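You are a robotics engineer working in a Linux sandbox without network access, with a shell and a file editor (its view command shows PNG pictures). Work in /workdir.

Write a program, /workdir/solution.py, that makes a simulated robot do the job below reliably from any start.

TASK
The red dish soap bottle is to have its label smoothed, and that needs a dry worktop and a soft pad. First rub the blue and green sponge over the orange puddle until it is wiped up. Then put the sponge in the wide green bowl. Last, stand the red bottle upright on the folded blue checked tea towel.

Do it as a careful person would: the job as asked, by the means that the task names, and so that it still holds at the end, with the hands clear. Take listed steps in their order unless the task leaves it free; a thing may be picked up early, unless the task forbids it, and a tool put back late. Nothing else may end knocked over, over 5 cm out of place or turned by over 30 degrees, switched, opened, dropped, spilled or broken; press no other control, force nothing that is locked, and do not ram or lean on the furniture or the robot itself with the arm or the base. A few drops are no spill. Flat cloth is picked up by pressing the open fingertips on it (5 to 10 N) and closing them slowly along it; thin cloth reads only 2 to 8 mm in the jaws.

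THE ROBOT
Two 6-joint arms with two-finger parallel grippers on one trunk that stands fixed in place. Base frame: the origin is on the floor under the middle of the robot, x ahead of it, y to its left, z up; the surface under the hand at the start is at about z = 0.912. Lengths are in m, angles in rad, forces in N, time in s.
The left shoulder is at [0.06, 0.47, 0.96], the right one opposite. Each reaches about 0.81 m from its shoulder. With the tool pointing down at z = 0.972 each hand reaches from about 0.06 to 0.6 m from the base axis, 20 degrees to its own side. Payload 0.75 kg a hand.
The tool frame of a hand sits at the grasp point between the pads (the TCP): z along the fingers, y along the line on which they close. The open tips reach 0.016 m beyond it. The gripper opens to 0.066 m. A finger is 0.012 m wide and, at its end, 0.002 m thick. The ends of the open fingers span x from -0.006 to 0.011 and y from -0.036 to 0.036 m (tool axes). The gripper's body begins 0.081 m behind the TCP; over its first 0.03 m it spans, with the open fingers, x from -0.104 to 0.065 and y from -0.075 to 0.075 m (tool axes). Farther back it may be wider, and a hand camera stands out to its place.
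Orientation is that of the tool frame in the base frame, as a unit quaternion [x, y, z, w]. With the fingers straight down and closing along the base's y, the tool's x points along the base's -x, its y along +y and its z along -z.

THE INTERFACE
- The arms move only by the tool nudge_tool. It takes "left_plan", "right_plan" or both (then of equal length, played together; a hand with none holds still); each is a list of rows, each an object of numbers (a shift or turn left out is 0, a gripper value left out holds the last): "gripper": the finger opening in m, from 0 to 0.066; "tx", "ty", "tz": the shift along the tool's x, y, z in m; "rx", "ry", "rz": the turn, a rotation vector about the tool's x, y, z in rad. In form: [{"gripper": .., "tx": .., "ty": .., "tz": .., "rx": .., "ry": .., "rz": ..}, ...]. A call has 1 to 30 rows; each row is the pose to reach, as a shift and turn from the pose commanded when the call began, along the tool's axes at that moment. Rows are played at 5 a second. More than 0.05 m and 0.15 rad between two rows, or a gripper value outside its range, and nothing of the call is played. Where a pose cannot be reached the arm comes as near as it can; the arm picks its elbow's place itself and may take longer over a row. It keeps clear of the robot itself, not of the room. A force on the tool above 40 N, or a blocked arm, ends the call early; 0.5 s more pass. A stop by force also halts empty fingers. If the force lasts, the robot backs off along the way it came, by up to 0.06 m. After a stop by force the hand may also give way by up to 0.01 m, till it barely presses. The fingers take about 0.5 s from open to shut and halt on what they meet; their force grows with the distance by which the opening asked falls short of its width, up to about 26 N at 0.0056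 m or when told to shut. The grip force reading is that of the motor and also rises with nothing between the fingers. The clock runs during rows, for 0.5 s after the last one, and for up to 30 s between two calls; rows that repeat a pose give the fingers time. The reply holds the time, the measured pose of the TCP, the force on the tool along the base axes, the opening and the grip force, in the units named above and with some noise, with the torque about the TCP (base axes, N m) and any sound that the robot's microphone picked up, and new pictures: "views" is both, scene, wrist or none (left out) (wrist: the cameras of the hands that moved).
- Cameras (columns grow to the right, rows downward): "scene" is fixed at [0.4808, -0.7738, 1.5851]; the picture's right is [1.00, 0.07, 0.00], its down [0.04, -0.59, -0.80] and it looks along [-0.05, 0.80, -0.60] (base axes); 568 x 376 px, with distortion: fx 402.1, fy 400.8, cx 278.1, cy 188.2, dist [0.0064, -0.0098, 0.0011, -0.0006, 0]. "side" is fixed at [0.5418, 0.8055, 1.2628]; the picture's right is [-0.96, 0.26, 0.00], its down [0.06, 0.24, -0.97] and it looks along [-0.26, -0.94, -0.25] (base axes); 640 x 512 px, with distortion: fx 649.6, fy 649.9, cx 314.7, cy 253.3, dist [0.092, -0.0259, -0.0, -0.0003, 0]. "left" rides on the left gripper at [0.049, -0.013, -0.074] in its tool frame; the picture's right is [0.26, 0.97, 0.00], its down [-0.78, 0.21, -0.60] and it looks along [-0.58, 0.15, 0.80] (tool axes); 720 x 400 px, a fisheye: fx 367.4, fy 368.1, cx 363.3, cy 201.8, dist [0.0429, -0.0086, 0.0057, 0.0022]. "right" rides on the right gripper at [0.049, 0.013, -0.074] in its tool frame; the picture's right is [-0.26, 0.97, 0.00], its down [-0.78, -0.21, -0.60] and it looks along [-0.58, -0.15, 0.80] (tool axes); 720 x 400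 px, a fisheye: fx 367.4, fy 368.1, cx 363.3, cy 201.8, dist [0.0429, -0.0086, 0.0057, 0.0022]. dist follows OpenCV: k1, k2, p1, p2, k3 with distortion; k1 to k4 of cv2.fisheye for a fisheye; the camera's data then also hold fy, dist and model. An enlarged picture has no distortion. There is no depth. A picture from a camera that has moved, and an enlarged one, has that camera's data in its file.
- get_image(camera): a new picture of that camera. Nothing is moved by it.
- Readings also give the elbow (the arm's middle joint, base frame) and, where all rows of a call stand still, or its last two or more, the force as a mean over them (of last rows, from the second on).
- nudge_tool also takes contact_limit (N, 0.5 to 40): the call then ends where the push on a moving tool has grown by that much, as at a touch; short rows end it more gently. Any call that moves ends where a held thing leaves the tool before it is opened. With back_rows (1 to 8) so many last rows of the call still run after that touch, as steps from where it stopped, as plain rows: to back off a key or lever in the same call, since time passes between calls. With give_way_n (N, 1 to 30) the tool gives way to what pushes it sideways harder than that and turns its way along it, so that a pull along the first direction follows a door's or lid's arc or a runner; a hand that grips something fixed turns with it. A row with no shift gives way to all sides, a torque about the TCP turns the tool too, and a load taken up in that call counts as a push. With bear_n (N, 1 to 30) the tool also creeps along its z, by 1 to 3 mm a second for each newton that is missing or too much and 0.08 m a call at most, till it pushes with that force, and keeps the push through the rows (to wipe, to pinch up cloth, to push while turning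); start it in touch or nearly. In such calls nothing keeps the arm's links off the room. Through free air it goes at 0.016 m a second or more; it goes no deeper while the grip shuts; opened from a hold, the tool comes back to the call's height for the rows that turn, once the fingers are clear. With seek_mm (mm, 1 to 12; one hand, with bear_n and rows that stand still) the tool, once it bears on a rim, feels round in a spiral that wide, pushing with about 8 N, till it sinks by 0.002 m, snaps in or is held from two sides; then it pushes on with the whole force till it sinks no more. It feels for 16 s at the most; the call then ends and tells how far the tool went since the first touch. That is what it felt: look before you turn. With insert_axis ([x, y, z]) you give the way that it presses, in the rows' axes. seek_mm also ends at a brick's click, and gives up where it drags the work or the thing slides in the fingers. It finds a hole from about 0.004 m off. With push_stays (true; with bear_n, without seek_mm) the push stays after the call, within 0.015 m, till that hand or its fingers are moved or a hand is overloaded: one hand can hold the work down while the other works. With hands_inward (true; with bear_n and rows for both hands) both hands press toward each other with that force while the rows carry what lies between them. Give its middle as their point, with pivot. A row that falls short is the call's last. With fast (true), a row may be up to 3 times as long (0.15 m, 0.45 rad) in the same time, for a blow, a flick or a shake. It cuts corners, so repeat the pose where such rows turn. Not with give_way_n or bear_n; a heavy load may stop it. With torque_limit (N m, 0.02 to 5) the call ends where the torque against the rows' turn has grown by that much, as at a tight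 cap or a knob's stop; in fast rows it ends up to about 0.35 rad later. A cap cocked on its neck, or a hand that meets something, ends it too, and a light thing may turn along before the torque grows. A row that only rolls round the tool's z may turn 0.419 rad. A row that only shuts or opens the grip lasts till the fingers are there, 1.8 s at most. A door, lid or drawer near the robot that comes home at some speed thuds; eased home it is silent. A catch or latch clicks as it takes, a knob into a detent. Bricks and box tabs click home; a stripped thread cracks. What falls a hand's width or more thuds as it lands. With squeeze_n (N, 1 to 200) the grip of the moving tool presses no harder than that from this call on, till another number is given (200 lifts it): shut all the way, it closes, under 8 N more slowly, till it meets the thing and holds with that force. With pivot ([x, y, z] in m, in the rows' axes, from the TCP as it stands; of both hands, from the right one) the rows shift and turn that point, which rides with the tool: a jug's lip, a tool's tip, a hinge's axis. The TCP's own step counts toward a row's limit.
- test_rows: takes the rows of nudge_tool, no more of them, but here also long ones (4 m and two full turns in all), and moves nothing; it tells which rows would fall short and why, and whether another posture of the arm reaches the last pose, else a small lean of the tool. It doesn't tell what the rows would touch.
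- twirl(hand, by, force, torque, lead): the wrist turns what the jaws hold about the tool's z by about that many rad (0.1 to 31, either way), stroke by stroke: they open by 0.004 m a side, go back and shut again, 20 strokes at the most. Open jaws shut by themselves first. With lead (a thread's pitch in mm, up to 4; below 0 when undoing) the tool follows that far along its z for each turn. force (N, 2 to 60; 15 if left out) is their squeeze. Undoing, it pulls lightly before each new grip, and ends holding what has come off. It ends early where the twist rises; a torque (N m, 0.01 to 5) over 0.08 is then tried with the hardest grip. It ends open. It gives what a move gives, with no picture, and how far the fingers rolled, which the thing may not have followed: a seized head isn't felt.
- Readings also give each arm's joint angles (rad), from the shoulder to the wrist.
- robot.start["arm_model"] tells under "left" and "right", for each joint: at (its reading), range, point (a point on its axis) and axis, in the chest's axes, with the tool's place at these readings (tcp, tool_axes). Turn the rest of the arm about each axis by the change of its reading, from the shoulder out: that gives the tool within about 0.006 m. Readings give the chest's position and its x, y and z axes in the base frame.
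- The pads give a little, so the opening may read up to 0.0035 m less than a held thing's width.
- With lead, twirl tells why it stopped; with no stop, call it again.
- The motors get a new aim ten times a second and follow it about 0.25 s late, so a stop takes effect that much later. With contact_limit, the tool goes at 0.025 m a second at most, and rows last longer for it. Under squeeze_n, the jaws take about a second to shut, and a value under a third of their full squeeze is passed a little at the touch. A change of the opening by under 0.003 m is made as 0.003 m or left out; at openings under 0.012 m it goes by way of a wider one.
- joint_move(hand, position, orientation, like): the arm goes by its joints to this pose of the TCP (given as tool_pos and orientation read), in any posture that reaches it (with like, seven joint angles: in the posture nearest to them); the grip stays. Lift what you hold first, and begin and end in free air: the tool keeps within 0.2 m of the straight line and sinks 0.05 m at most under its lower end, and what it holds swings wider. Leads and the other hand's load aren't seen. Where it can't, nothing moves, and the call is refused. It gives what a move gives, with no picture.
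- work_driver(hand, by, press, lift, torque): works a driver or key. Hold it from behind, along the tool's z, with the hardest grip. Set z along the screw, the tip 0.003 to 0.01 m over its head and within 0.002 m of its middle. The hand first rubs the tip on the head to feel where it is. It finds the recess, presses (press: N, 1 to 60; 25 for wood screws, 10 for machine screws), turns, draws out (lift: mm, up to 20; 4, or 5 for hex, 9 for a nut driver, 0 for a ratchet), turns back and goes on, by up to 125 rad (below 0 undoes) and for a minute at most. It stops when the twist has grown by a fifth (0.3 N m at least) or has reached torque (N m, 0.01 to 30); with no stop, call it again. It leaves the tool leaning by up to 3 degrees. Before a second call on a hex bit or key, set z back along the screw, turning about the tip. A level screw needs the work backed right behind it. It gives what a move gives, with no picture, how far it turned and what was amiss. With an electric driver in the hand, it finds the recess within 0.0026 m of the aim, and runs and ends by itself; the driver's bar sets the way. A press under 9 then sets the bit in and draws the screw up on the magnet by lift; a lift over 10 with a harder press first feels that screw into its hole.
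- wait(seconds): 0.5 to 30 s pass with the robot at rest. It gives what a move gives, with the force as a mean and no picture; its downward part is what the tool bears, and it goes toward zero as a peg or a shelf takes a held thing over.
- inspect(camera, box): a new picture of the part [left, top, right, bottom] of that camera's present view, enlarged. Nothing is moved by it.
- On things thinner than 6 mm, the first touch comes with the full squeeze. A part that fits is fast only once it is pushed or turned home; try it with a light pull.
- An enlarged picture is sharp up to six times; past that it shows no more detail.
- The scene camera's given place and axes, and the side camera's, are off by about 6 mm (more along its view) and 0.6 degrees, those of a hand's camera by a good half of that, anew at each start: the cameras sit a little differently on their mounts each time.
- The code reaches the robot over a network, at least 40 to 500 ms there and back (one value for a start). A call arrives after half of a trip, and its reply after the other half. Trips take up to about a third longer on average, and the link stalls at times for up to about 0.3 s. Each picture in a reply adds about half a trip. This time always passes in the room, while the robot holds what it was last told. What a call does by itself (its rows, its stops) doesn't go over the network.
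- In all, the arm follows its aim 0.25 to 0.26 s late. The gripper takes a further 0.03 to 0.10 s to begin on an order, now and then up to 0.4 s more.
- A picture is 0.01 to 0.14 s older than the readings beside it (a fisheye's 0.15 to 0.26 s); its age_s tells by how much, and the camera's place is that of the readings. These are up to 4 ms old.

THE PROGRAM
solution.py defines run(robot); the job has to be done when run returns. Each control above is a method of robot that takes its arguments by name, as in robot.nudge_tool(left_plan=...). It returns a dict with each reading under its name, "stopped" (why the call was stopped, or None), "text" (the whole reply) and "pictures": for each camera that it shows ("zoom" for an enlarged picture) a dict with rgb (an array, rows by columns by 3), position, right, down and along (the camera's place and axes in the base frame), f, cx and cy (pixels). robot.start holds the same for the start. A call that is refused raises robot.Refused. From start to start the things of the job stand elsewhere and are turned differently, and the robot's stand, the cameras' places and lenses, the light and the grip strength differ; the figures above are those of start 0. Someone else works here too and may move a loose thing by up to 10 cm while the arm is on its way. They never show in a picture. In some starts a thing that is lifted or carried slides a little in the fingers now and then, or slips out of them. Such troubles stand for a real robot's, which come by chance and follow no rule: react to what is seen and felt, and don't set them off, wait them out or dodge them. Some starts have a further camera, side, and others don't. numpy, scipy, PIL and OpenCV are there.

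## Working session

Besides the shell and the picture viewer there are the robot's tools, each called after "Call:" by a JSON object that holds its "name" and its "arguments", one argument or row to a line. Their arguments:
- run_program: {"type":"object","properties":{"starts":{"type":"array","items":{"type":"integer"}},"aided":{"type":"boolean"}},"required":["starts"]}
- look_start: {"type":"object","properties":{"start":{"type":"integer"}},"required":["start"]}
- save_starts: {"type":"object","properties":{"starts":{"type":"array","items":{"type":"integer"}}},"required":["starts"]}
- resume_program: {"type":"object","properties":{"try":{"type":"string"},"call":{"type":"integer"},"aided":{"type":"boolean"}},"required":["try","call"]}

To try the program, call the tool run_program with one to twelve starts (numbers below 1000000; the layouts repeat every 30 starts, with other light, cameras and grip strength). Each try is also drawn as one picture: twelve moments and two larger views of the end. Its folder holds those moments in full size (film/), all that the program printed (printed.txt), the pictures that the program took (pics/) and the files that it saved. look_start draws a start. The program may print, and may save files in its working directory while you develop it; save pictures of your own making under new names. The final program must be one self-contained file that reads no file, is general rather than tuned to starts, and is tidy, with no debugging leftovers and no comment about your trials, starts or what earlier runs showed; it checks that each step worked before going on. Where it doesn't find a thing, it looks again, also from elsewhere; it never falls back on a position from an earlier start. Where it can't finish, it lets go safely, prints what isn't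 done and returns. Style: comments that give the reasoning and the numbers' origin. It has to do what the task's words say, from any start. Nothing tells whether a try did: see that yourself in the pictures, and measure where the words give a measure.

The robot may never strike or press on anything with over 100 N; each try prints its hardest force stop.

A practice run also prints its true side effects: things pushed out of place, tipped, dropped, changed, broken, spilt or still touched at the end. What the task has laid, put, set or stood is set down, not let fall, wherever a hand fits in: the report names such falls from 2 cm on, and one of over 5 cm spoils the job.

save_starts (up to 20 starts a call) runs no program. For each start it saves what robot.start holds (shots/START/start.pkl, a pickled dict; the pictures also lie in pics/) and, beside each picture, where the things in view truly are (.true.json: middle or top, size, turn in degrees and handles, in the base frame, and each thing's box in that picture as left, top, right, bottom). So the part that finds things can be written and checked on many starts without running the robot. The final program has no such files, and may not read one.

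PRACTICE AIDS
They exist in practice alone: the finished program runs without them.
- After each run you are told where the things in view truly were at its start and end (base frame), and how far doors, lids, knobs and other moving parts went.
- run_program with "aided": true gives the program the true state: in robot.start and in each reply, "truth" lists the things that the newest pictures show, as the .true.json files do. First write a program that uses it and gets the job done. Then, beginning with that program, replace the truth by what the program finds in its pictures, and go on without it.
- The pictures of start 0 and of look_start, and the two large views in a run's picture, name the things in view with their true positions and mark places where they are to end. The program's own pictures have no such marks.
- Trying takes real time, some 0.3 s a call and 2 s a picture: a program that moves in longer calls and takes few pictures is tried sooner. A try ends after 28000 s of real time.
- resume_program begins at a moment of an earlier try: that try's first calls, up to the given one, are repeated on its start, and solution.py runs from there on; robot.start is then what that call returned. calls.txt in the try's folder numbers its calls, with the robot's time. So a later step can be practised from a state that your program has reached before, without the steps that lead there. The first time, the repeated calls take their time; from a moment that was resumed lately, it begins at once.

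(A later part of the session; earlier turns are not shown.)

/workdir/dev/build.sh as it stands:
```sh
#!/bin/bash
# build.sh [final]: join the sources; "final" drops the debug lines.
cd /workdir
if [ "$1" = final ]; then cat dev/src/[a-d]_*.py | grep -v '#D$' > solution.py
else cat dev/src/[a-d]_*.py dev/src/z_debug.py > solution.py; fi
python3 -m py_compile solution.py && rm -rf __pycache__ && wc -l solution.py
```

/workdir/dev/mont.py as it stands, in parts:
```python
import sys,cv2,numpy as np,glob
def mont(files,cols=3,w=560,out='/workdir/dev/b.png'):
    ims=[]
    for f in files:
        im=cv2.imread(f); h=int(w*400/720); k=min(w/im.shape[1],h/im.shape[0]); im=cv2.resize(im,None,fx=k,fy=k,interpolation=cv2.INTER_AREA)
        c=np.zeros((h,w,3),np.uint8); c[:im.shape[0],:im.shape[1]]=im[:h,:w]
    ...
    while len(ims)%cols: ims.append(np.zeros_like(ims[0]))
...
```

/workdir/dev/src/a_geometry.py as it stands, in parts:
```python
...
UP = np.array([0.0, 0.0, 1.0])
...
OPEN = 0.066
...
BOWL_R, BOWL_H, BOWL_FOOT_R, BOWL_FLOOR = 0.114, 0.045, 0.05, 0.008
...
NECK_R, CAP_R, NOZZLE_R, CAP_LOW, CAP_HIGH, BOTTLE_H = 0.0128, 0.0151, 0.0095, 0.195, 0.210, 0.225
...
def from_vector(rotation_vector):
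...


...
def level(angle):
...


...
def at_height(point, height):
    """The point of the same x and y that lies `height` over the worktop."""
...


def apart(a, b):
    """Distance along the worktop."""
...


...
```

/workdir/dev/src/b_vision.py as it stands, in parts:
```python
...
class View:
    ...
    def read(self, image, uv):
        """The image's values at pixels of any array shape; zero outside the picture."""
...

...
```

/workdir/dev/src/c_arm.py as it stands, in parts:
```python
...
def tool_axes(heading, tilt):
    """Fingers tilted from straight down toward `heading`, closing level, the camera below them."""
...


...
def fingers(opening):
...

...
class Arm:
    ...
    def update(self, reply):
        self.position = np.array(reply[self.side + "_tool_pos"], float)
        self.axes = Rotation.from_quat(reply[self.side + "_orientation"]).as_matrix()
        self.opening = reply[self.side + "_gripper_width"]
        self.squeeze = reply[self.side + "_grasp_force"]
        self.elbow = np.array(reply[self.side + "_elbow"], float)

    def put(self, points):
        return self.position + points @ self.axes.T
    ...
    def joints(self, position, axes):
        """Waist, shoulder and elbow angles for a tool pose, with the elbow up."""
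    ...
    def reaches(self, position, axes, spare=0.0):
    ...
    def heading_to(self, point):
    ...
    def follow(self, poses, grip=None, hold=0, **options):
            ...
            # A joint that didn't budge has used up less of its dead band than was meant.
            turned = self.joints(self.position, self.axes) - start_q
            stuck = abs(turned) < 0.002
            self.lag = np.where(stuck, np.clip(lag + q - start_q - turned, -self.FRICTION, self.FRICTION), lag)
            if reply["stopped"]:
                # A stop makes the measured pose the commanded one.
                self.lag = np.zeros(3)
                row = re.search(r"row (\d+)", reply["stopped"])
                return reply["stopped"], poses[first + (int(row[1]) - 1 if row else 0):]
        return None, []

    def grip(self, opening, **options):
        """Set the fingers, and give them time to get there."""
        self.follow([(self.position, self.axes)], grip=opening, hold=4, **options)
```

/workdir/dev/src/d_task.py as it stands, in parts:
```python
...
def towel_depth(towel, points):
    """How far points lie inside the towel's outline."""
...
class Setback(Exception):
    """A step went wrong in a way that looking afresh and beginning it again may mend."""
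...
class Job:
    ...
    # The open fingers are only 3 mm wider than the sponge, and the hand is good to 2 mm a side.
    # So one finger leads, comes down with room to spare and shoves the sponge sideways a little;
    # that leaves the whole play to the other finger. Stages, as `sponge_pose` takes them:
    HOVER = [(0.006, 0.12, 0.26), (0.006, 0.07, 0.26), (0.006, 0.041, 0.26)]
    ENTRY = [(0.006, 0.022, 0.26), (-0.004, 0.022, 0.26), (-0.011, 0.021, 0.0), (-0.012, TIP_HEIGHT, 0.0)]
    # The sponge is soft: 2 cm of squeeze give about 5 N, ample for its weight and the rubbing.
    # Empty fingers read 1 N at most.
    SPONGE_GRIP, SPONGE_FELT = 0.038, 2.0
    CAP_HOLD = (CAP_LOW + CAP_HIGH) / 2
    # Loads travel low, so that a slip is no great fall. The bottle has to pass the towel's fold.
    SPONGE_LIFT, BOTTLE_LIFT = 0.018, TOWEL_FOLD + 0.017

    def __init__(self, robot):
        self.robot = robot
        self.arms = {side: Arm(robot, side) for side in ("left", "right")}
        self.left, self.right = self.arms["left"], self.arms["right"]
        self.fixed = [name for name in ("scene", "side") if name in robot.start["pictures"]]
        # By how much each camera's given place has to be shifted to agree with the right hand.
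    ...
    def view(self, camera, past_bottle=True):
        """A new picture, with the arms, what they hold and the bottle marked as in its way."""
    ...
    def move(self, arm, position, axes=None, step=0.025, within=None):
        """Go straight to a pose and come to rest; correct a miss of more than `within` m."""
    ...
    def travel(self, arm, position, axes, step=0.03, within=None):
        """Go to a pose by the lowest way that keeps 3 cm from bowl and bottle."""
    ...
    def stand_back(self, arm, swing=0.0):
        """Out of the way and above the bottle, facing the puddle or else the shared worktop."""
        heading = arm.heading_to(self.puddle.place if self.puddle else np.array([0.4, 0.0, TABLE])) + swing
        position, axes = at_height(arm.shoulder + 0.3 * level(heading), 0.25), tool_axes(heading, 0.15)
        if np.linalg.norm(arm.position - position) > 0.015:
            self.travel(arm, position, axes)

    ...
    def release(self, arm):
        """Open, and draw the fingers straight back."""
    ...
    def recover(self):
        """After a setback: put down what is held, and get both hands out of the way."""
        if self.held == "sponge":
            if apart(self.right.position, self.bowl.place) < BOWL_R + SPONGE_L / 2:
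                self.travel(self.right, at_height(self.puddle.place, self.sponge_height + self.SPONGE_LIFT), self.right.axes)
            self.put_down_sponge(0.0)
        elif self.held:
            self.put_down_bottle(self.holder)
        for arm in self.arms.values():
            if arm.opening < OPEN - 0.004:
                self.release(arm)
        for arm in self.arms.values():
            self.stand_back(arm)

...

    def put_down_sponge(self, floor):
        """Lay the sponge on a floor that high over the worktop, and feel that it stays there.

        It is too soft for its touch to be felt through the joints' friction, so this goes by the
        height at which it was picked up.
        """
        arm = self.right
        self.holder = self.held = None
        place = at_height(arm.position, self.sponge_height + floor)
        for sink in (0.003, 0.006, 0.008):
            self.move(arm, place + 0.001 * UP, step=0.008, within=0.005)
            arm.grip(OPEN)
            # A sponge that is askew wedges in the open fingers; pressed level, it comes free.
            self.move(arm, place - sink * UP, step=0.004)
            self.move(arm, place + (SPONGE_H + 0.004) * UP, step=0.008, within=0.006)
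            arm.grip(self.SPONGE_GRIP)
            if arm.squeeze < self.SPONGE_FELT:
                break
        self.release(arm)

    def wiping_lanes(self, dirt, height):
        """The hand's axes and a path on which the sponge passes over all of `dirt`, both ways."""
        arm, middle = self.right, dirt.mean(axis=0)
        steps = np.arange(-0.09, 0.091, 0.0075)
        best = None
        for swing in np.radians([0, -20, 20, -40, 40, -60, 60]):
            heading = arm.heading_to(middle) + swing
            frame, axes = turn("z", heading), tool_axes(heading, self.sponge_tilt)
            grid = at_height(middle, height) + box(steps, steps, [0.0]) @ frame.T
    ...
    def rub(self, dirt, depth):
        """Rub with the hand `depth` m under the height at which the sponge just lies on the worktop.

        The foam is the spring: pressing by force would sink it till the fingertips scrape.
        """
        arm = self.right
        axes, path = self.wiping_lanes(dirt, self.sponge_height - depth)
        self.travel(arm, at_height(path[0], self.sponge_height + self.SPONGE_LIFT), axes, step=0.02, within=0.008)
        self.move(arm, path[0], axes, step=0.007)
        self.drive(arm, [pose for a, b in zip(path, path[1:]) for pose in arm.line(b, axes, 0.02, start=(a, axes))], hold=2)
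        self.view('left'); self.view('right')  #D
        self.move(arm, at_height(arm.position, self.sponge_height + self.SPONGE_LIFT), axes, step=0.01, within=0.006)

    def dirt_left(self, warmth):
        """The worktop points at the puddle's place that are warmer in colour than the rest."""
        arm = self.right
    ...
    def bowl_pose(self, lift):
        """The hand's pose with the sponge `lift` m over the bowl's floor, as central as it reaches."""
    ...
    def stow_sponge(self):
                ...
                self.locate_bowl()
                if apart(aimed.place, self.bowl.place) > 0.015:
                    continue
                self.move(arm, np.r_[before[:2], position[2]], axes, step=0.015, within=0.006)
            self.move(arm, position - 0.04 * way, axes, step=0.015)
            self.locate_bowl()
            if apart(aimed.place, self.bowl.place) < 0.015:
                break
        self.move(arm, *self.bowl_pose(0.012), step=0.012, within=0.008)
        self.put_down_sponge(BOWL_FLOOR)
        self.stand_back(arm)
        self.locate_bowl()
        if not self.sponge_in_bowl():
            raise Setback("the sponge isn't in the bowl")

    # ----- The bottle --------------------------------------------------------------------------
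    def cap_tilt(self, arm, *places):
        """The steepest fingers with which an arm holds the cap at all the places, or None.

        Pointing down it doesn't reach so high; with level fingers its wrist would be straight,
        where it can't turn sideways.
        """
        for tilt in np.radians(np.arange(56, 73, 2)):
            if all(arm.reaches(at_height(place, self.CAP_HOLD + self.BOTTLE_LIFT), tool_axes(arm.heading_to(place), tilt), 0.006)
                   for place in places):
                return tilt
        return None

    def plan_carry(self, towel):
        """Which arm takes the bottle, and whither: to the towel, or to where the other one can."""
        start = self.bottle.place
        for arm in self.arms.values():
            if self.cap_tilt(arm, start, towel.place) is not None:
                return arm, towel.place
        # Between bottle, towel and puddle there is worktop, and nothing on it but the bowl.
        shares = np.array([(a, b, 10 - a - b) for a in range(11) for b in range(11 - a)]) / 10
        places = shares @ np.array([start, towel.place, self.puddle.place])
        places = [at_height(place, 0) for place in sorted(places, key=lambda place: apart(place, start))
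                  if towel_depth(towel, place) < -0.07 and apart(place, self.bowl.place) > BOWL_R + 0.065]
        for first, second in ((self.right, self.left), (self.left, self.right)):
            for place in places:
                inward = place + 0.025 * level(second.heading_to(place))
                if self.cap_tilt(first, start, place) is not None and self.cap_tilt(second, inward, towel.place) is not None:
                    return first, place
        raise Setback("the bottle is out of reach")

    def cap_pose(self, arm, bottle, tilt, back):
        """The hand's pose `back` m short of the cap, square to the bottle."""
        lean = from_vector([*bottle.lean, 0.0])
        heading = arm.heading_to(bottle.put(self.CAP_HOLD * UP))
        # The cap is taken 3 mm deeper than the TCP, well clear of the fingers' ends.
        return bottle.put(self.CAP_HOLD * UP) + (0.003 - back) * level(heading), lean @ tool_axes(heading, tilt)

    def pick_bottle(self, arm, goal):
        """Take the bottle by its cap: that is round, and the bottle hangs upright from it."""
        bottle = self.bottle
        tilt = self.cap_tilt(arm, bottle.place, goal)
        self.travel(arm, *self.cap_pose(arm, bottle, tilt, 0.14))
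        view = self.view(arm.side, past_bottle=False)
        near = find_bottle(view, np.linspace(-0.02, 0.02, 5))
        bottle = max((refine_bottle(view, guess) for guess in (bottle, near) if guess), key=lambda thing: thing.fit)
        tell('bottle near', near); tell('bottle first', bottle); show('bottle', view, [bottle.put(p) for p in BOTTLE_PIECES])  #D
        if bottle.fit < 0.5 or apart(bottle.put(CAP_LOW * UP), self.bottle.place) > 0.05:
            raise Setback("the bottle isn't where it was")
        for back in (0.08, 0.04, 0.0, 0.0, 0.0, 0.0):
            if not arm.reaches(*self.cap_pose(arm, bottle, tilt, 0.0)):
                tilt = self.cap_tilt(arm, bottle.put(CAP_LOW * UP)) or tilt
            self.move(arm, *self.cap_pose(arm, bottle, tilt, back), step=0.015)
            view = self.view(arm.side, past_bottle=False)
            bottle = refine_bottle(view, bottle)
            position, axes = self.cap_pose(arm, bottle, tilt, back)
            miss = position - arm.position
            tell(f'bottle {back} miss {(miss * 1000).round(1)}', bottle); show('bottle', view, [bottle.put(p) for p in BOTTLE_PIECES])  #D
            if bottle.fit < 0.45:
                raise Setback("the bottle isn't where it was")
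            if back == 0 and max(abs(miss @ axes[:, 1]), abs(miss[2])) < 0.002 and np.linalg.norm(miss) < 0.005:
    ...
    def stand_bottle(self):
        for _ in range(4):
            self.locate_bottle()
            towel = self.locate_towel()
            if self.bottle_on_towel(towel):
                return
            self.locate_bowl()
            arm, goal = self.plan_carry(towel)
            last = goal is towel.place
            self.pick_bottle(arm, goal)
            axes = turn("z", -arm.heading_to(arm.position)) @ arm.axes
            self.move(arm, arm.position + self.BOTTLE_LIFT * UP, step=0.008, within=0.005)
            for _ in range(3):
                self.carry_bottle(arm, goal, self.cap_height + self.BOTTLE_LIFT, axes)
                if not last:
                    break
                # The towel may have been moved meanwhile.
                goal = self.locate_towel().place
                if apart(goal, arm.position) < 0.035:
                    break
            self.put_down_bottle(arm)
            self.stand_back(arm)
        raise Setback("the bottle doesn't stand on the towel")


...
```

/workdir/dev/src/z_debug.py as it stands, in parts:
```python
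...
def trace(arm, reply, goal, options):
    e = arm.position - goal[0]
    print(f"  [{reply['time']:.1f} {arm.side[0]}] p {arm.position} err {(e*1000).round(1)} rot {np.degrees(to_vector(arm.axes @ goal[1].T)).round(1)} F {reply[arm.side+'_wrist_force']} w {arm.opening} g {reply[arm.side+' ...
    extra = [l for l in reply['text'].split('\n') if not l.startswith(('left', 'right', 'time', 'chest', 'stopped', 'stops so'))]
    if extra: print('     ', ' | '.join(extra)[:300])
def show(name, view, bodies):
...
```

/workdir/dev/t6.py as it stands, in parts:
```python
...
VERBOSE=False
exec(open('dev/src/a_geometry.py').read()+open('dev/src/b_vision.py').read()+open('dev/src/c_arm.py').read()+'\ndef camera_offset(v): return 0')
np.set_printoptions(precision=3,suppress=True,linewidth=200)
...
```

Call:
{"name": "run_program", "arguments": {
  "starts": [6],
  "aided": true
}}

```text
start 6: the program crashed; ended at 28 s after 23 calls; force stops 0; side effects: block sponge was laid on the spill, not wiped over it; picture: runs/010_start6/film.png
truly, at the start (base frame, m): block sponge middle [0.488, -0.197, 0.928]; pasta bowl middle [0.65, -0.2, 0.934], turned -90.0 degrees; dish soap squeeze bottle middle [0.638, 0.029, 1.024], turned 169.0 degrees; tea towel middle [0.518, 0.25, 0.915], its own corners [[0.393, 0.092, 0.913], [0.398, 0.093, 0.915], [0.397, 0.1, 0.916], [0.397, 0.105, 0.918]], 26% lying open; dishwasher program dial middle [0.335, -0.395, 0.795], turned to 0.0 degrees (shut 0.0, open 240.0)
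truly, at the end (base frame, m): block sponge middle [0.488, -0.197, 0.928]; pasta bowl middle [0.65, -0.2, 0.934], turned -90.0 degrees; dish soap squeeze bottle middle [0.638, 0.029, 1.024], turned 169.0 degrees; tea towel middle [0.518, 0.25, 0.915], its own corners [[0.393, 0.092, 0.913], [0.398, 0.093, 0.915], [0.397, 0.1, 0.916], [0.397, 0.105, 0.918]], 26% lying open; colander middle [0.84, 0.08, 0.974], turned -80.0 degrees; measuring jug middle [0.89, -0.22, 0.984], turned -60.0 degrees; top left unit drawer middle [0.606, 0.17, 0.776], slid to 0.0 (shut 0.0, open 0.6); dishwasher program dial middle [0.335, -0.395, 0.795], turned to 0.0 degrees (shut 0.0, open 240.0); tumbler middle [0.49, -0.54, 0.958], turned -90.0 degrees; kitchen roll middle [0.93, 0.36, 1.027], turned -90.0 degrees
truly, parts that move: dishwasher program dial turns from 0 (shut) to 240 (open) degrees: 0 at the start, 0 to 0 on the way, 0 at the end; top left unit drawer slides from 0 (shut) to 600 (open) mm: 0 at the start, 0 to 0 on the way, 0 at the end
err [-0.1  2.9  3.5] rot [ 0.1 -0.1  0.4] F [-10.0, -10.4, -3.8] w 0.0659 g 0.1 q [ 0.85  0.16  1.57  0.    0.93 -0.01]  
puddle close [ 0.4551 -0.0403  0.912 ] yaw 0.0 lean [0. 0.] fit 1.00
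puddle offset 0.851942777633667 [ 0.0171 -0.0003  0.    ]
puddle offset 0.7453498244285583 [0.0051 0.0117 0.    ]
  [14.6 r] p [ 0.2644 -0.2513  1.1594] err [ 1.3 -2.1 -2.6] rot [ 0.5 -0.2 -0.1] F [0.9, 2.1, -8.1] w 0.0659 g 0.1 q [ 0.82 -0.26  1.52  0.    1.72 -0.01]  
bottle by scene [0.6404 0.0373 0.912 ] yaw -8.3 lean [0. 0.] fit 0.75
bowl by scene [ 0.6542 -0.1948  0.912 ] yaw 0.0 lean [0. 0.] fit 1.00
towel by scene [0.522 0.276 0.912] yaw 84.0 lean [0. 0.] fit 0.76
  [19.4 l] p [0.4679 0.1405 1.1218] err [-62.6  21.3   7.3] rot [11.9 12.8 -2.9] F [-1.8, 2.4, 3.7] w 0.0659 g 0.1 q [ 0.68 -0.05  1.89  0.37  0.03 -0.4 ]  
bottle near [0.6727 0.005  0.9054] yaw 14.7 lean [0. 0.] fit 0.67
bottle first [0.6427 0.027  0.9174] yaw -9.1 lean [-0.  -1.4] fit 0.98
  [21.0 l] p [0.4697 0.1391 1.1175] err [-106.9   65.2   -2.4] rot [12.3 14.2 -2. ] F [-10.6, 7.4, -0.6] w 0.0659 g 0.0 q [ 0.68 -0.04  1.89  0.4   0.03 -0.44]  
bottle 0.08 miss [107.4 -65.6   2.5] [0.6463 0.0248 0.9176] yaw -8.3 lean [-0.5 -2.3] fit 0.97
  [22.2 l] p [0.4713 0.1379 1.1184] err [-137.5   88.8   -1.6] rot [12.8 14.9 -2. ] F [-10.6, 5.8, -1.6] w 0.0659 g 0.1 q [ 0.68 -0.03  1.88  0.41  0.03 -0.45]  
bottle 0.04 miss [136.5 -88.    1.3] [0.6474 0.0241 0.9175] yaw -8.4 lean [-0.9 -2.9] fit 0.96
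  [23.4 l] p [0.4742 0.1373 1.1187] err [-165.3  111.7   -1. ] rot [12.8 15.1 -1.5] F [-10.3, 6.0, -2.5] w 0.0659 g 0.0 q [ 0.68 -0.02  1.88  0.43  0.01 -0.46]  
bottle 0.0 miss [ 165.3 -111.5    1.8] [0.6489 0.0231 0.9183] yaw -8.0 lean [-1.3 -3.3] fit 0.97
  [27.8 l] p [0.639  0.0232 1.1171] err [-0.5 -2.6 -3.4] rot [ 0.2  0.3 -0.2] F [-19.2, 13.4, -2.6] w 0.0659 g 0.0 q [ 0.66  0.68  1.05  0.   -0.22 -0.02]  
bottle 0.0 miss [-1.8  4.   8.4] [0.65   0.0284 0.9236] yaw -7.7 lean [-0.2 -4.3] fit 0.17
Traceback (most recent call last):
  File "solution.py", line 1366, in run
    job.pick_bottle(arm, towel.place)
    ~~~~~~~~~~~~~~~^^^^^^^^^^^^^^^^^^
  File "solution.py", line 1259, in pick_bottle
    raise Setback("the bottle isn't where it was")
<run_path>.Setback: the bottle isn't where it was
```

```bash
cd /workdir && grep -n "19.4 l" -A2 runs/010_start6/printed.txt | cut -c1-600; grep -v '^ *\[' runs/010_start6/printed.txt | sed -n 1,40p | cut -c1-300; python3 dev/mont.py 2 720 runs/010_start6/dbg_0[2-6]*.jpg
```

```text
14:  [19.4 l] p [0.4679 0.1405 1.1218] err [-62.6  21.3   7.3] rot [11.9 12.8 -2.9] F [-1.8, 2.4, 3.7] w 0.0659 g 0.1 q [ 0.68 -0.05  1.89  0.37  0.03 -0.4 ]  
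15-bottle near [0.6727 0.005  0.9054] yaw 14.7 lean [0. 0.] fit 0.67
16-bottle first [0.6427 0.027  0.9174] yaw -9.1 lean [-0.  -1.4] fit 0.98
bottle by scene [0.6233 0.0376 0.912 ] yaw 168.1 lean [0. 0.] fit 0.76
bowl by scene [ 0.6373 -0.1946  0.912 ] yaw 0.0 lean [0. 0.] fit 1.00
puddle by scene [ 0.4354 -0.0426  0.912 ] yaw 0.0 lean [0. 0.] fit 1.00
puddle close [ 0.4551 -0.0403  0.912 ] yaw 0.0 lean [0. 0.] fit 1.00
puddle offset 0.851942777633667 [ 0.0171 -0.0003  0.    ]
puddle offset 0.7453498244285583 [0.0051 0.0117 0.    ]
bottle by scene [0.6404 0.0373 0.912 ] yaw -8.3 lean [0. 0.] fit 0.75
bowl by scene [ 0.6542 -0.1948  0.912 ] yaw 0.0 lean [0. 0.] fit 1.00
towel by scene [0.522 0.276 0.912] yaw 84.0 lean [0. 0.] fit 0.76
bottle near [0.6727 0.005  0.9054] yaw 14.7 lean [0. 0.] fit 0.67
bottle first [0.6427 0.027  0.9174] yaw -9.1 lean [-0.  -1.4] fit 0.98
bottle 0.08 miss [107.4 -65.6   2.5] [0.6463 0.0248 0.9176] yaw -8.3 lean [-0.5 -2.3] fit 0.97
bottle 0.04 miss [136.5 -88.    1.3] [0.6474 0.0241 0.9175] yaw -8.4 lean [-0.9 -2.9] fit 0.96
bottle 0.0 miss [ 165.3 -111.5    1.8] [0.6489 0.0231 0.9183] yaw -8.0 lean [-1.3 -3.3] fit 0.97
bottle 0.0 miss [-1.8  4.   8.4] [0.65   0.0284 0.9236] yaw -7.7 lean [-0.2 -4.3] fit 0.17
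Traceback (most recent call last):
  File "solution.py", line 1366, in run
    job.pick_bottle(arm, towel.place)
    ~~~~~~~~~~~~~~~^^^^^^^^^^^^^^^^^^
  File "solution.py", line 1259, in pick_bottle
    raise Setback("the bottle isn't where it was")
<run_path>.Setback: the bottle isn't where it was
```

View /workdir/dev/b.png

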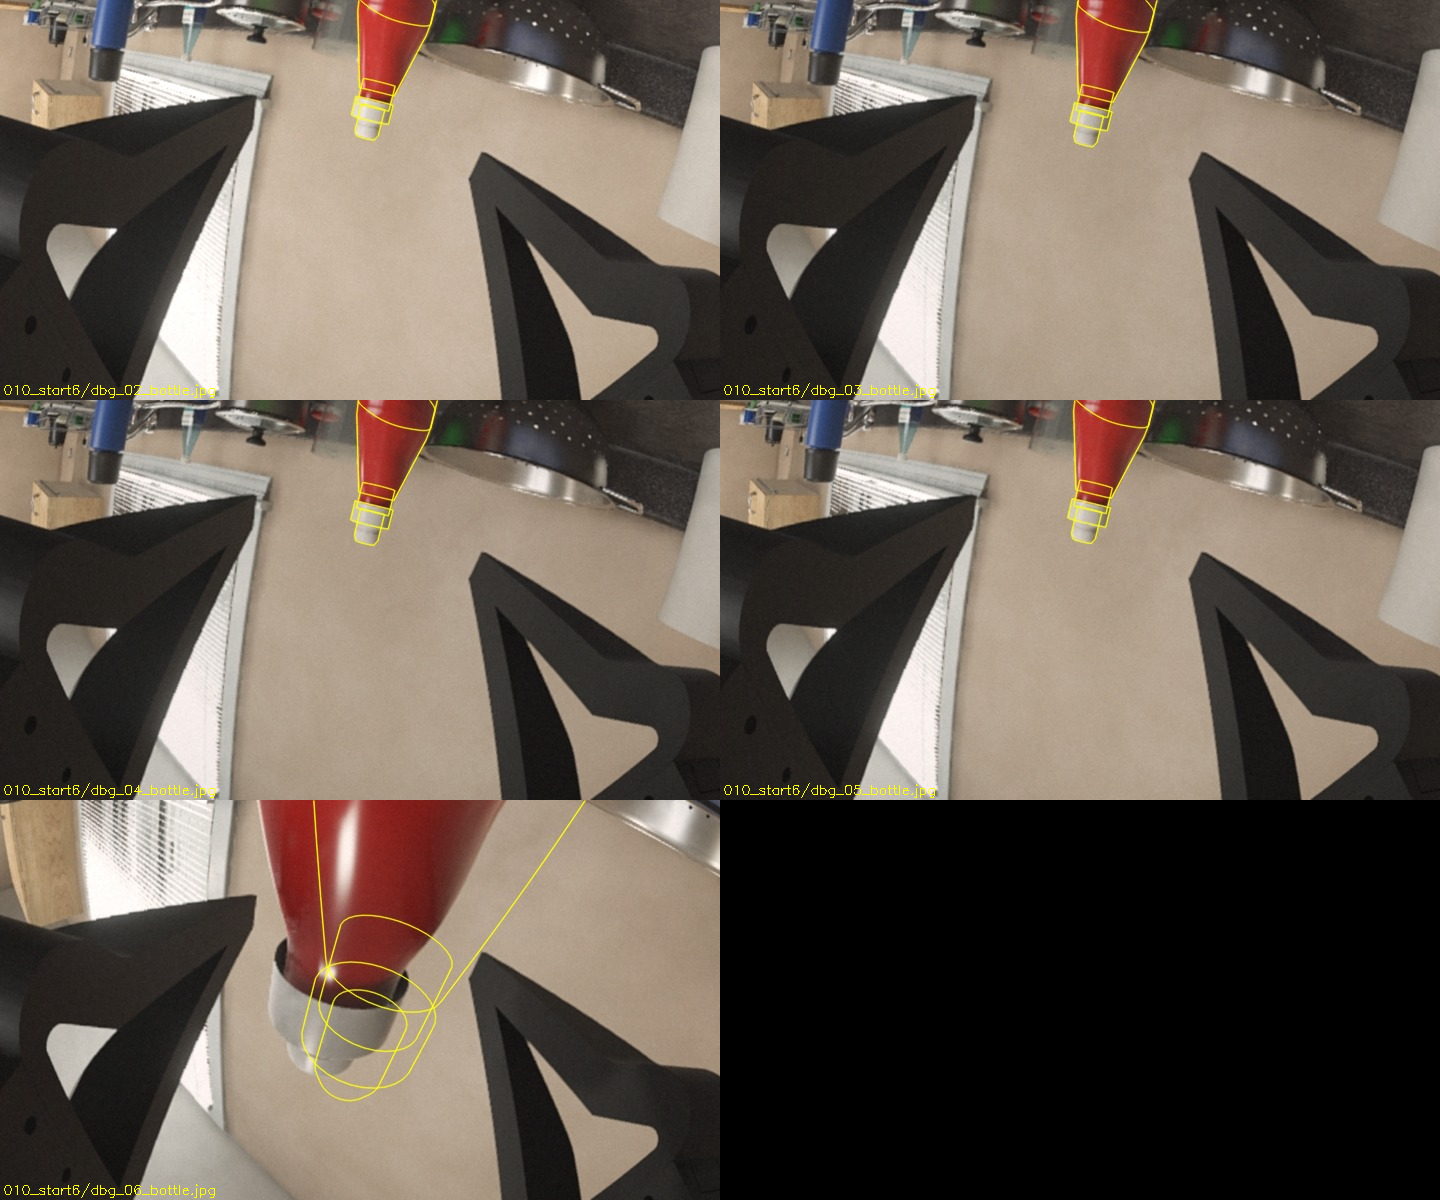

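```bash
cd /workdir && python3 - <<'EOF'
p='dev/src/c_arm.py'; s=open(p).read()
s=s.replace('''        self.elbow = np.array(reply[self.side + "_elbow"], float)
''','''        self.elbow = np.array(reply[self.side + "_elbow"], float)
        self.angles = [float(angle) for angle in reply[self.side + "_joint angles"]]
''')
s=s.replace('''                return reply["stopped"], poses[first + (int(row[1]) - 1 if row else 0):]
        return None, []
''','''                return reply["stopped"], poses[first + (int(row[1]) - 1 if row else 0):]
            # Friction and load account for 2 cm at most.
            if np.linalg.norm(self.position - position) > 0.035:
                return "it fell short", poses[first:]
        return None, []

    def swing(self, position, axes):
        """Go to a pose by the joints. Along a line, the arm stalls where its wrist is straight."""
        reply = self.robot.joint_move(hand=self.side, position=position.tolist(), like=self.angles,
                                      orientation=Rotation.from_matrix(axes).as_quat().tolist())
        self.update(reply)
        trace(self, reply, (position, axes), {'swing': 1})  #D
        self.lag = np.clip(self.joints(position, axes) - self.joints(self.position, self.axes), -self.FRICTION, self.FRICTION)
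''')
open(p,'w').write(s)

p='dev/src/z_debug.py'; s=open(p).read()
s=s.replace("    if extra: print","    if np.linalg.norm(e) > 0.03: print('TEXT', reply['text'].replace('\\n', ' | '))\n    if extra: print")
open(p,'w').write(s)

p='dev/src/d_task.py'; s=open(p).read()
def rep(a,b,new):
    global s
    i=s.index(a); j=s.index(b,i); s=s[:i]+new+s[j:]
s=s.replace('''    CAP_HOLD = (CAP_LOW + CAP_HIGH) / 2
''','''    # The cap is held with level fingers, which keeps the elbow well bent: near full stretch the
    # joints' friction reads as 40 N. Tilted up a little, the wrist never has to be straight.
    CAP_HOLD, CAP_TILT, CAP_REACH = (CAP_LOW + CAP_HIGH) / 2, np.radians(92), 0.755
    # Up to this tilt the wrist is bent downward wherever the hand is.
    STEEP = np.radians(55)
''')
s=s.replace('''        heading = arm.heading_to(self.puddle.place if self.puddle''','''        if arm.axes[2, 2] > -0.3:
            arm.swing(arm.position, tool_axes(arm.heading_to(arm.position), self.STEEP))
        heading = arm.heading_to(self.puddle.place if self.puddle''')

rep("    def put_down_sponge(self, floor):","    def wiping_lanes",'''    def put_down_sponge(self, height):
        """Let the sponge go with its underside `height` m up, and feel that it stays behind.

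        It is too soft for its touch to be felt through the joints' friction, so this goes by the
        height at which it was picked up. It mustn't be pressed on a slope: turned askew, it
        wedges in the open fingers.
        """
        arm = self.right
        self.holder = self.held = None
        place = at_height(arm.position, self.sponge_height + height)
        self.move(arm, place, step=0.008, within=0.004)
        for more in (0.003, 0.006, 0.008):
            arm.grip(OPEN)
            self.move(arm, place + 0.025 * UP, step=0.008, within=0.006)
            arm.grip(self.SPONGE_GRIP)
            if arm.squeeze < self.SPONGE_FELT:
                break
            self.move(arm, place + more * UP, step=0.008, within=0.004)
        self.release(arm)

''')
s=s.replace("self.put_down_sponge(0.0)","self.put_down_sponge(0.003)")
s=s.replace('''        self.move(arm, *self.bowl_pose(0.012), step=0.012, within=0.008)
        self.put_down_sponge(BOWL_FLOOR)''','''        self.view('right')  #D
        self.move(arm, *self.bowl_pose(0.02), step=0.012, within=0.008)
        self.view('right')  #D
        # The well is hardly wider than the sponge, whose corners meet its slope above the floor.
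        self.put_down_sponge(BOWL_FLOOR + 0.007)''')

rep("    def cap_tilt(self, arm, *places):","    def cap_pose",'''    def plan_carry(self, towel):
        """Which arm takes the bottle, and whither: to the towel, or to where the other one can."""
        start = self.bottle.place
        second, first = sorted(self.arms.values(), key=lambda arm: apart(arm.shoulder, towel.place))
        # The last 2 cm of the reach are used only if the other arm is no better off.
        easy = self.CAP_REACH - 0.02
        if apart(second.shoulder, start) < min(self.CAP_REACH, max(easy, apart(first.shoulder, start))):
            return second, towel.place
        # Between bottle, towel and puddle there is worktop, and nothing on it but the bowl.
        shares = np.array([(a, b, 10 - a - b) for a in range(11) for b in range(11 - a)]) / 10
        places = [at_height(place, 0) for place in shares @ np.array([start, towel.place, self.puddle.place])
                  if towel_depth(towel, place) < -0.07 and apart(place, self.bowl.place) > BOWL_R + 0.065
                  and apart(first.shoulder, place) < easy and apart(second.shoulder, place) < easy - 0.03]
        if not places or apart(first.shoulder, start) > self.CAP_REACH:
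            raise Setback("the bottle is out of reach")
        return first, min(places, key=lambda place: apart(place, start))

''')
rep("    def cap_pose(self, arm, bottle, tilt, back):","        view = self.view(arm.side, past_bottle=False)\n        near",'''    def cap_pose(self, arm, bottle, back):
        """The hand's pose `back` m short of the cap, square to the bottle."""
        cap = bottle.put(self.CAP_HOLD * UP)
        heading = arm.heading_to(cap)
        # The cap is taken 3 mm deeper than the TCP, well clear of the fingers' ends.
        return cap + (0.003 - back) * level(heading), from_vector([*bottle.lean, 0.0]) @ tool_axes(heading, self.CAP_TILT)

    def pick_bottle(self, arm):
        """Take the bottle by its cap: that is round, and the bottle hangs upright from it."""
        bottle = self.bottle
        position, axes = self.cap_pose(arm, bottle, 0.15)
        self.travel(arm, position, tool_axes(arm.heading_to(position), self.STEEP))
''')
s=s.replace('''        for back in (0.08, 0.04, 0.0, 0.0, 0.0, 0.0):
            if not arm.reaches(*self.cap_pose(arm, bottle, tilt, 0.0)):
                tilt = self.cap_tilt(arm, bottle.put(CAP_LOW * UP)) or tilt
''','''        arm.swing(*self.cap_pose(arm, bottle, 0.14))
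        for back in (0.12, 0.075, 0.035, 0.0, 0.0, 0.0, 0.0):
''')
s=s.replace("self.cap_pose(arm, bottle, tilt, back)","self.cap_pose(arm, bottle, back)")
s=s.replace("self.pick_bottle(arm, goal)","self.pick_bottle(arm)")
s=s.replace('''            self.move(arm, arm.position + self.BOTTLE_LIFT * UP, step=0.008, within=0.005)
''','''            # It rises at a slant toward the shoulder, so that the elbow needn't stretch further.
            rise = self.BOTTLE_LIFT * (UP - 0.35 * level(arm.heading_to(arm.position)))
            self.move(arm, arm.position + rise, step=0.008, within=0.005)
''')
open(p,'w').write(s)
EOF
dev/build.sh
```

```text
1369 solution.py
```

Call:
{"name": "run_program", "arguments": {
  "starts": [6,3,17],
  "aided": true
}}

```text
start 6: the program ran to its end; ended at 326 s after 211 calls; force stops 6, the hardest at 40 N; side effects: none; picture: runs/011_start6/film.png
truly, at the start (base frame, m): block sponge middle [0.488, -0.197, 0.928]; pasta bowl middle [0.65, -0.2, 0.934], turned -90.0 degrees; dish soap squeeze bottle middle [0.638, 0.029, 1.024], turned 169.0 degrees; tea towel middle [0.518, 0.25, 0.915], its own corners [[0.393, 0.092, 0.913], [0.398, 0.093, 0.915], [0.397, 0.1, 0.916], [0.397, 0.105, 0.918]], 26% lying open; dishwasher program dial middle [0.335, -0.395, 0.795], turned to 0.0 degrees (shut 0.0, open 240.0)
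truly, at the end (base frame, m): block sponge middle [0.662, -0.204, 0.939]; pasta bowl middle [0.654, -0.204, 0.934], turned -97.0 degrees; dish soap squeeze bottle middle [0.627, 0.041, 1.024], turned 168.0 degrees; tea towel middle [0.518, 0.25, 0.915], its own corners [[0.393, 0.092, 0.913], [0.398, 0.093, 0.915], [0.397, 0.1, 0.916], [0.397, 0.105, 0.918]], 26% lying open; dishwasher program dial middle [0.335, -0.395, 0.795], turned to 0.0 degrees (shut 0.0, open 240.0); tumbler middle [0.49, -0.54, 0.958], turned -90.0 degrees
truly, parts that move: dishwasher program dial turns from 0 (shut) to 240 (open) degrees: 0 at the start, 0 to 0 on the way, 0 at the end; top left unit drawer slides from 0 (shut) to 600 (open) mm: 0 at the start, 0 to 0 on the way, 0 at the end; second left unit drawer slides from 0 (shut) to 600 (open) mm: 0 at the start, 0 to 0 on the way, 0 at the end; dial turns from 0 (shut) to 355 (open) degrees: 0 at the start, 0 to 0 on the way, 0 at the end
, -17.26, -6.12] | left_moment: [-0.38, -0.4, 0.03] | left_gripper_width: 0.0266 | left_grasp_force: 26.5 | left_joint angles: [0.665, 0.583, 0.0, 1.194, 0.01, -0.22, -0.033] | left_elbow: [0.2288, 0.3372, 1.178] | right_tool_pos: [0.254, -0.2531, 1.1675] | right_orientation: [-0.402, 0.911, 0.025, 0.09] | right_wrist_force: [0.0, -0.2, 0.1] | right_mean force: [0.06, -0.1, 0.09] | right_moment: [-0.03, 0.02, 0.01] | right_gripper_width: 0.0659 | right_grasp_force: 0.0 | right_joint angles: [0.864, -0.29, 0.0, 1.524, -0.035, 1.724, 0.024] | right_elbow: [0.0411, -0.492, 1.2652] | left joints allow a turn about the tool's z of: [2.967, -3.142] | chest position: [-0.0, 0.0, 0.9601] | chest axes: [[1.0, 0.0, -0.0001], [0.0, 1.0, 0.0], [0.0001, 0.0, 1.0]] | stops so far: 5, the hardest at 40 N
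  [311.0 l] p [0.6178 0.0336 1.123 ] err [  5.7  -4.3 -29.1] rot [ 1.7  2.2 -0. ] F [19.9, -16.5, -16.2] w 0.0266 g 26.9 q [ 0.66  0.58  1.19  0.02 -0.22 -0.04]  
  [312.2 l] p [0.6178 0.034  1.1243] err [  5.7  -3.9 -27.8] rot [ 1.5  2.  -0. ] F [-3.0, 2.5, -3.0] w 0.0266 g 26.7 q [ 0.66  0.58  1.19  0.02 -0.22 -0.04] stopped in row 3 (left hand): the force on the tool passed its limit at 40 N (the readings are from after the stop); the commanded pose is now the measured one 
Setback: the left arm was stopped (stopped in row 3 (left hand): the force on the tool passed its limit at 40 N (the readings are from after the stop); the commanded pose is now the measured one).
  [313.7 l] p [0.6182 0.0339 1.1236] err [ 0.4 -0.1 -8.5] rot [0.5 0.7 0.1] F [-10.3, 8.9, -11.4] w 0.0266 g 27.0 q [ 0.66  0.58  1.18  0.03 -0.2  -0.05]  
  [316.4 l] p [0.6166 0.035  1.12  ] err [-1.6  1.1 -3.6] rot [-1.4 -1.7 -0. ] F [3.3, -2.0, 4.0] w 0.0266 g 26.6 q [ 0.66  0.58  1.22  0.02 -0.28 -0.04]  {'bear_n': 5}
  [318.3 l] p [0.6167 0.0352 1.1212] err [0.1 0.2 1.2] rot [-0.2 -0.5 -0. ] F [0.4, 0.1, 3.6] w 0.0659 g 0.1 q [ 0.66  0.58  1.22  0.02 -0.29 -0.04]  
  [320.6 l] p [0.5648 0.0749 1.1036] err [  2.8  -2.8 -27.3] rot [1.6 2.3 0.1] F [15.3, -12.6, -0.8] w 0.0659 g 0.1 q [ 0.67  0.37  1.6   0.02 -0.41 -0.04]  
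  [322.6 l] p [0.5643 0.075  1.0932] err [ -0.5   0.1 -10.4] rot [ 0.5  0.7 -0.1] F [-17.3, 12.1, -6.2] w 0.0659 g 0.0 q [0.66 0.43 1.13 0.   0.64 0.  ]  {'swing': 1}
  [326.3 l] p [0.245  0.2291 1.1582] err [ 1.5 -3.6 -3.8] rot [ 0.8  0.3 -0.1] F [7.5, -9.8, 7.9] w 0.0659 g 0.1 q [ 0.92 -0.23  1.49 -0.    1.74  0.  ]  
Not done (6 attempts failed): standing the bottle on the towel.

start 3: the program ran to its end; ended at 189 s after 122 calls; force stops 0; side effects: none; picture: runs/011_start3/film.png
truly, at the start (base frame, m): block sponge middle [0.467, -0.315, 0.928]; pasta bowl middle [0.65, -0.25, 0.934], turned -90.0 degrees; dish soap squeeze bottle middle [0.63, -0.084, 1.024], turned -2.0 degrees; tea towel middle [0.518, 0.2, 0.915], its own corners [[0.393, 0.042, 0.913], [0.398, 0.043, 0.915], [0.397, 0.05, 0.916], [0.397, 0.055, 0.918]], 26% lying open; dishwasher program dial middle [0.335, -0.445, 0.795], turned to 0.0 degrees (shut 0.0, open 240.0)
truly, at the end (base frame, m): block sponge middle [0.649, -0.243, 0.938]; pasta bowl middle [0.65, -0.25, 0.934], turned -90.0 degrees; dish soap squeeze bottle middle [0.63, -0.084, 1.024], turned -2.0 degrees; tea towel middle [0.518, 0.2, 0.915], its own corners [[0.393, 0.042, 0.913], [0.398, 0.043, 0.915], [0.397, 0.05, 0.916], [0.397, 0.055, 0.918]], 26% lying open; dishwasher program dial middle [0.335, -0.445, 0.795], turned to 0.0 degrees (shut 0.0, open 240.0); tumbler middle [0.49, -0.59, 0.958], turned -90.0 degrees
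truly, parts that move: dishwasher program dial turns from 0 (shut) to 240 (open) degrees: 0 at the start, 0 to 0 on the way, 0 at the end; top left unit drawer slides from 0 (shut) to 600 (open) mm: 0 at the start, 0 to 0 on the way, 0 at the end; second left unit drawer slides from 0 (shut) to 600 (open) mm: 0 at the start, 0 to 0 on the way, 0 at the end; dial turns from 0 (shut) to 355 (open) degrees: 0 at the start, 0 to 0 on the way, 0 at the end
 0.912 ] yaw 0.0 lean [0. 0.] fit 1.00
  [164.9 r] p [ 0.5033 -0.1697  1.1119] err [-2.3 -3.  -2.6] rot [-0.3  0.9 -0.2] F [-13.5, -8.6, -5.3] w 0.0661 g 0.0 q [0.6  0.05 1.61 0.   0.54 0.  ]  
bottle near [ 0.6322 -0.0871  0.9133] yaw -1.6 lean [0. 0.] fit 0.82
bottle first [ 0.6253 -0.0854  0.9133] yaw 177.3 lean [1.2 1.4] fit 0.86
  [167.7 r] p [ 0.5165 -0.1649  1.1129] err [ 0.3  0.7 -2.8] rot [-0.5  0.6  0.2] F [2.4, 1.1, 8.1] w 0.0661 g 0.0 q [ 0.59  0.09  1.98 -0.   -0.51  0.03]  {'swing': 1}
  [169.2 r] p [ 0.5343 -0.1542  1.1071] err [ 1.4  0.3 -8.6] rot [-0.2  0.6 -0.3] F [-12.3, -9.0, 1.2] w 0.0661 g 0.0 q [ 0.59  0.16  1.91  0.01 -0.51  0.02]  
bottle 0.12 miss [-3.8 -2.  15.6] [ 0.6242 -0.0895  0.9202] yaw 182.5 lean [0.5 1. ] fit 0.14
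Setback: the bottle isn't where it was.
  [171.7 r] p [ 0.5331 -0.1547  1.0976] err [-1.2 -0.5 -9.5] rot [-0.7  0.6  0. ] F [-14.5, -9.2, -7.2] w 0.0661 g 0.1 q [ 0.59  0.17  1.51 -0.    0.52  0.  ]  {'swing': 1}
  [174.9 r] p [ 0.2798 -0.2584  1.1593] err [ 3.6  3.6 -2.7] rot [-0.5  0.6  0.3] F [3.1, 0.8, -6.6] w 0.0661 g 0.1 q [ 0.77 -0.22  1.48  0.    1.74 -0.  ]  
bottle by scene [ 0.6274 -0.0839  0.912 ] yaw -0.5 lean [0. 0.] fit 0.79
towel by scene [0.522 0.204 0.912] yaw 84.0 lean [0. 0.] fit 0.76
bowl by scene [ 0.6462 -0.2466  0.912 ] yaw 0.0 lean [0. 0.] fit 1.00
  [179.2 r] p [ 0.5041 -0.1704  1.1102] err [-1.7 -3.8 -4.3] rot [-0.3  0.9 -0.2] F [-13.6, -8.7, -5.0] w 0.0661 g 0.1 q [ 0.59  0.05  1.61  0.    0.53 -0.  ]  
bottle near [ 0.6398 -0.0826  0.9134] yaw -5.4 lean [0. 0.] fit 0.77
bottle first [ 0.6279 -0.0849  0.9135] yaw -3.3 lean [1.  1.1] fit 0.87
  [181.9 r] p [ 0.5189 -0.1645  1.1144] err [ 1.   0.1 -1.6] rot [-0.5  0.5 -0.1] F [2.1, 0.5, 7.1] w 0.0661 g 0.1 q [ 0.59  0.09  1.97  0.   -0.51  0.02]  {'swing': 1}
  [183.4 r] p [ 0.5342 -0.1525  1.1068] err [-0.3  1.  -9.2] rot [-0.2  0.5  0.1] F [-12.2, -8.7, -0.3] w 0.0661 g 0.0 q [ 0.59  0.16  1.91  0.   -0.52  0.03]  
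bottle 0.12 miss [-2.3 -2.5 16.4] [ 0.6265 -0.0873  0.9208] yaw -6.0 lean [0.8 0.8] fit 0.13
Setback: the bottle isn't where it was.
  [186.0 r] p [ 0.5334 -0.1541  1.0973] err [-0.8 -1.6 -9.5] rot [-0.4  0.7 -0.1] F [-14.2, -10.2, -7.5] w 0.0661 g 0.1 q [ 0.59  0.17  1.51 -0.    0.52  0.  ]  {'swing': 1}
  [189.1 r] p [ 0.2812 -0.2589  1.16  ] err [ 5.   3.1 -2. ] rot [-0.7  0.4  0.3] F [2.8, 0.6, -8.8] w 0.0661 g 0.0 q [ 0.76 -0.22  1.48 -0.    1.75 -0.01]  
Not done (6 attempts failed): standing the bottle on the towel.

start 17: the program ran to its end; ended at 163 s after 94 calls; force stops 0; side effects: none; picture: runs/011_start17/film.png
truly, at the start (base frame, m): block sponge middle [0.34, -0.215, 0.928]; pasta bowl middle [0.55, -0.15, 0.934], turned -90.0 degrees; dish soap squeeze bottle middle [0.452, 0.037, 1.024], turned -91.0 degrees; tea towel middle [0.418, 0.3, 0.915], its own corners [[0.293, 0.142, 0.913], [0.298, 0.143, 0.915], [0.297, 0.15, 0.916], [0.297, 0.155, 0.918]], 26% lying open; tumbler middle [0.39, -0.49, 0.958], turned -90.0 degrees
truly, at the end (base frame, m): block sponge middle [0.551, -0.136, 0.942]; pasta bowl middle [0.55, -0.15, 0.934], turned -90.0 degrees; dish soap squeeze bottle middle [0.412, 0.305, 1.027], turned -68.0 degrees; tea towel middle [0.418, 0.3, 0.915], its own corners [[0.293, 0.142, 0.913], [0.298, 0.143, 0.915], [0.297, 0.15, 0.916], [0.297, 0.155, 0.918]], 26% lying open; tumbler middle [0.39, -0.49, 0.958], turned -90.0 degrees; dishwasher program dial middle [0.235, -0.345, 0.795], turned to 0.0 degrees (shut 0.0, open 240.0)
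truly, parts that move: top left unit drawer slides from 0 (shut) to 600 (open) mm: 0 at the start, 0 to 0 on the way, 0 at the end; second left unit drawer slides from 0 (shut) to 600 (open) mm: 0 at the start, 0 to 0 on the way, 0 at the end; dial turns from 0 (shut) to 355 (open) degrees: 0 at the start, 0 to 0 on the way, 0 at the end; dishwasher program dial turns from 0 (shut) to 240 (open) degrees: 0 at the start, 0 to 0 on the way, 0 at the end
.02]  
  [133.2 l] p [0.4515 0.0372 1.1224] err [  3.3  -4.1 -23.2] rot [1.7 1.5 0. ] F [5.4, -5.8, -15.8] w 0.0265 g 29.7 q [ 0.84  0.18  1.83  0.02 -0.44 -0.03]  
  [135.0 l] p [0.4475 0.0403 1.1436] err [-0.7 -1.  -2. ] rot [ 0.3  0.5 -0.4] F [2.5, -3.1, -16.5] w 0.0265 g 30.6 q [ 0.84  0.14  1.82  0.   -0.43  0.  ]  
  [136.6 l] p [0.4461 0.0566 1.1435] err [ 0.7  1.4 -2.1] rot [0.4 0.2 0.4] F [14.6, -14.9, -6.7] w 0.0265 g 30.1 q [ 0.82  0.1   1.87  0.03 -0.45 -0.04]  
  [138.6 l] p [0.4385 0.1088 1.1473] err [0.4 2.6 1.7] rot [-0.5 -0.2  0.1] F [14.8, -12.6, -5.0] w 0.0265 g 29.8 q [ 0.76 -0.02  2.03  0.01 -0.5  -0.01]  
  [140.8 l] p [0.428  0.1728 1.1464] err [-0.8  0.6  0.8] rot [-0.4 -0.1 -0.3] F [12.7, -12.7, -6.0] w 0.0265 g 30.3 q [ 0.68 -0.18  2.21 -0.   -0.51  0.  ]  
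  [142.9 l] p [0.4181 0.238  1.1493] err [-1.3 -0.1  3.7] rot [-0.8 -0.   0.1] F [15.0, -10.2, -7.9] w 0.0265 g 29.6 q [ 0.58 -0.34  2.35  0.04 -0.5  -0.03]  
  [145.1 l] p [0.4099 0.3045 1.1459] err [-0.1  0.5  0.3] rot [-0.5 -0.   0.1] F [15.0, -7.9, -7.5] w 0.0265 g 30.2 q [ 0.45 -0.49  2.46  0.04 -0.47 -0.03]  
towel by scene [0.41  0.304 0.912] yaw 90.0 lean [0. 0.] fit 0.48
towel by side [0.418 0.3   0.912] yaw 84.0 lean [0. 0.] fit 0.66
  [148.2 l] p [0.4086 0.3068 1.1281] err [-1.3  2.3  2.5] rot [ 0.1 -0.4 -0.3] F [-2.9, -0.3, 4.3] w 0.0265 g 29.5 q [ 0.44 -0.46  2.52  0.   -0.55  0.  ]  
  [151.0 l] p [0.4093 0.3067 1.1167] err [  0.7  -0.1 -11.4] rot [-0.3 -0.6  0.2] F [-0.3, 0.8, 7.3] w 0.0265 g 29.3 q [ 0.44 -0.43  2.54  0.   -0.62  0.  ]  {'bear_n': 5}
  [153.8 l] p [0.4092 0.3065 1.1177] err [-0.1 -0.2  1. ] rot [-0.  -0.2  0. ] F [-2.1, 1.4, 3.4] w 0.0656 g 0.2 q [ 0.44 -0.43  2.54  0.   -0.62  0.  ]  
  [156.2 l] p [0.3454 0.3354 1.1287] err [-0.8 -0.5  2.5] rot [-0.6 -0.9 -0.1] F [13.6, -5.4, -0.2] w 0.0656 g 0.0 q [ 0.45 -0.76  2.7   0.02 -0.47 -0.01]  
  [158.5 l] p [0.3439 0.336  1.1239] err [-1.5  0.6 -4.8] rot [0.3 0.5 0.2] F [-5.6, 6.3, -9.4] w 0.0656 g 0.1 q [ 0.44 -0.7   2.23 -0.01  0.66  0.01]  {'swing': 1}
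  [161.5 l] p [0.2208 0.2155 1.1597] err [ 0.5 -0.9 -2.3] rot [ 0.5  0.1 -0.2] F [-5.3, 9.5, -11.5] w 0.0656 g 0.0 q [ 1.01 -0.24  1.5  -0.    1.74 -0.  ]  
bottle by scene [0.4037 0.3139 0.912 ] yaw 115.7 lean [0. 0.] fit 0.71
towel by scene [0.41  0.304 0.912] yaw 90.0 lean [0. 0.] fit 0.46
towel by side [0.422 0.3   0.912] yaw 84.0 lean [0. 0.] fit 0.58
Done: the puddle is wiped up, the sponge is in the bowl, and the bottle stands on the towel.
```

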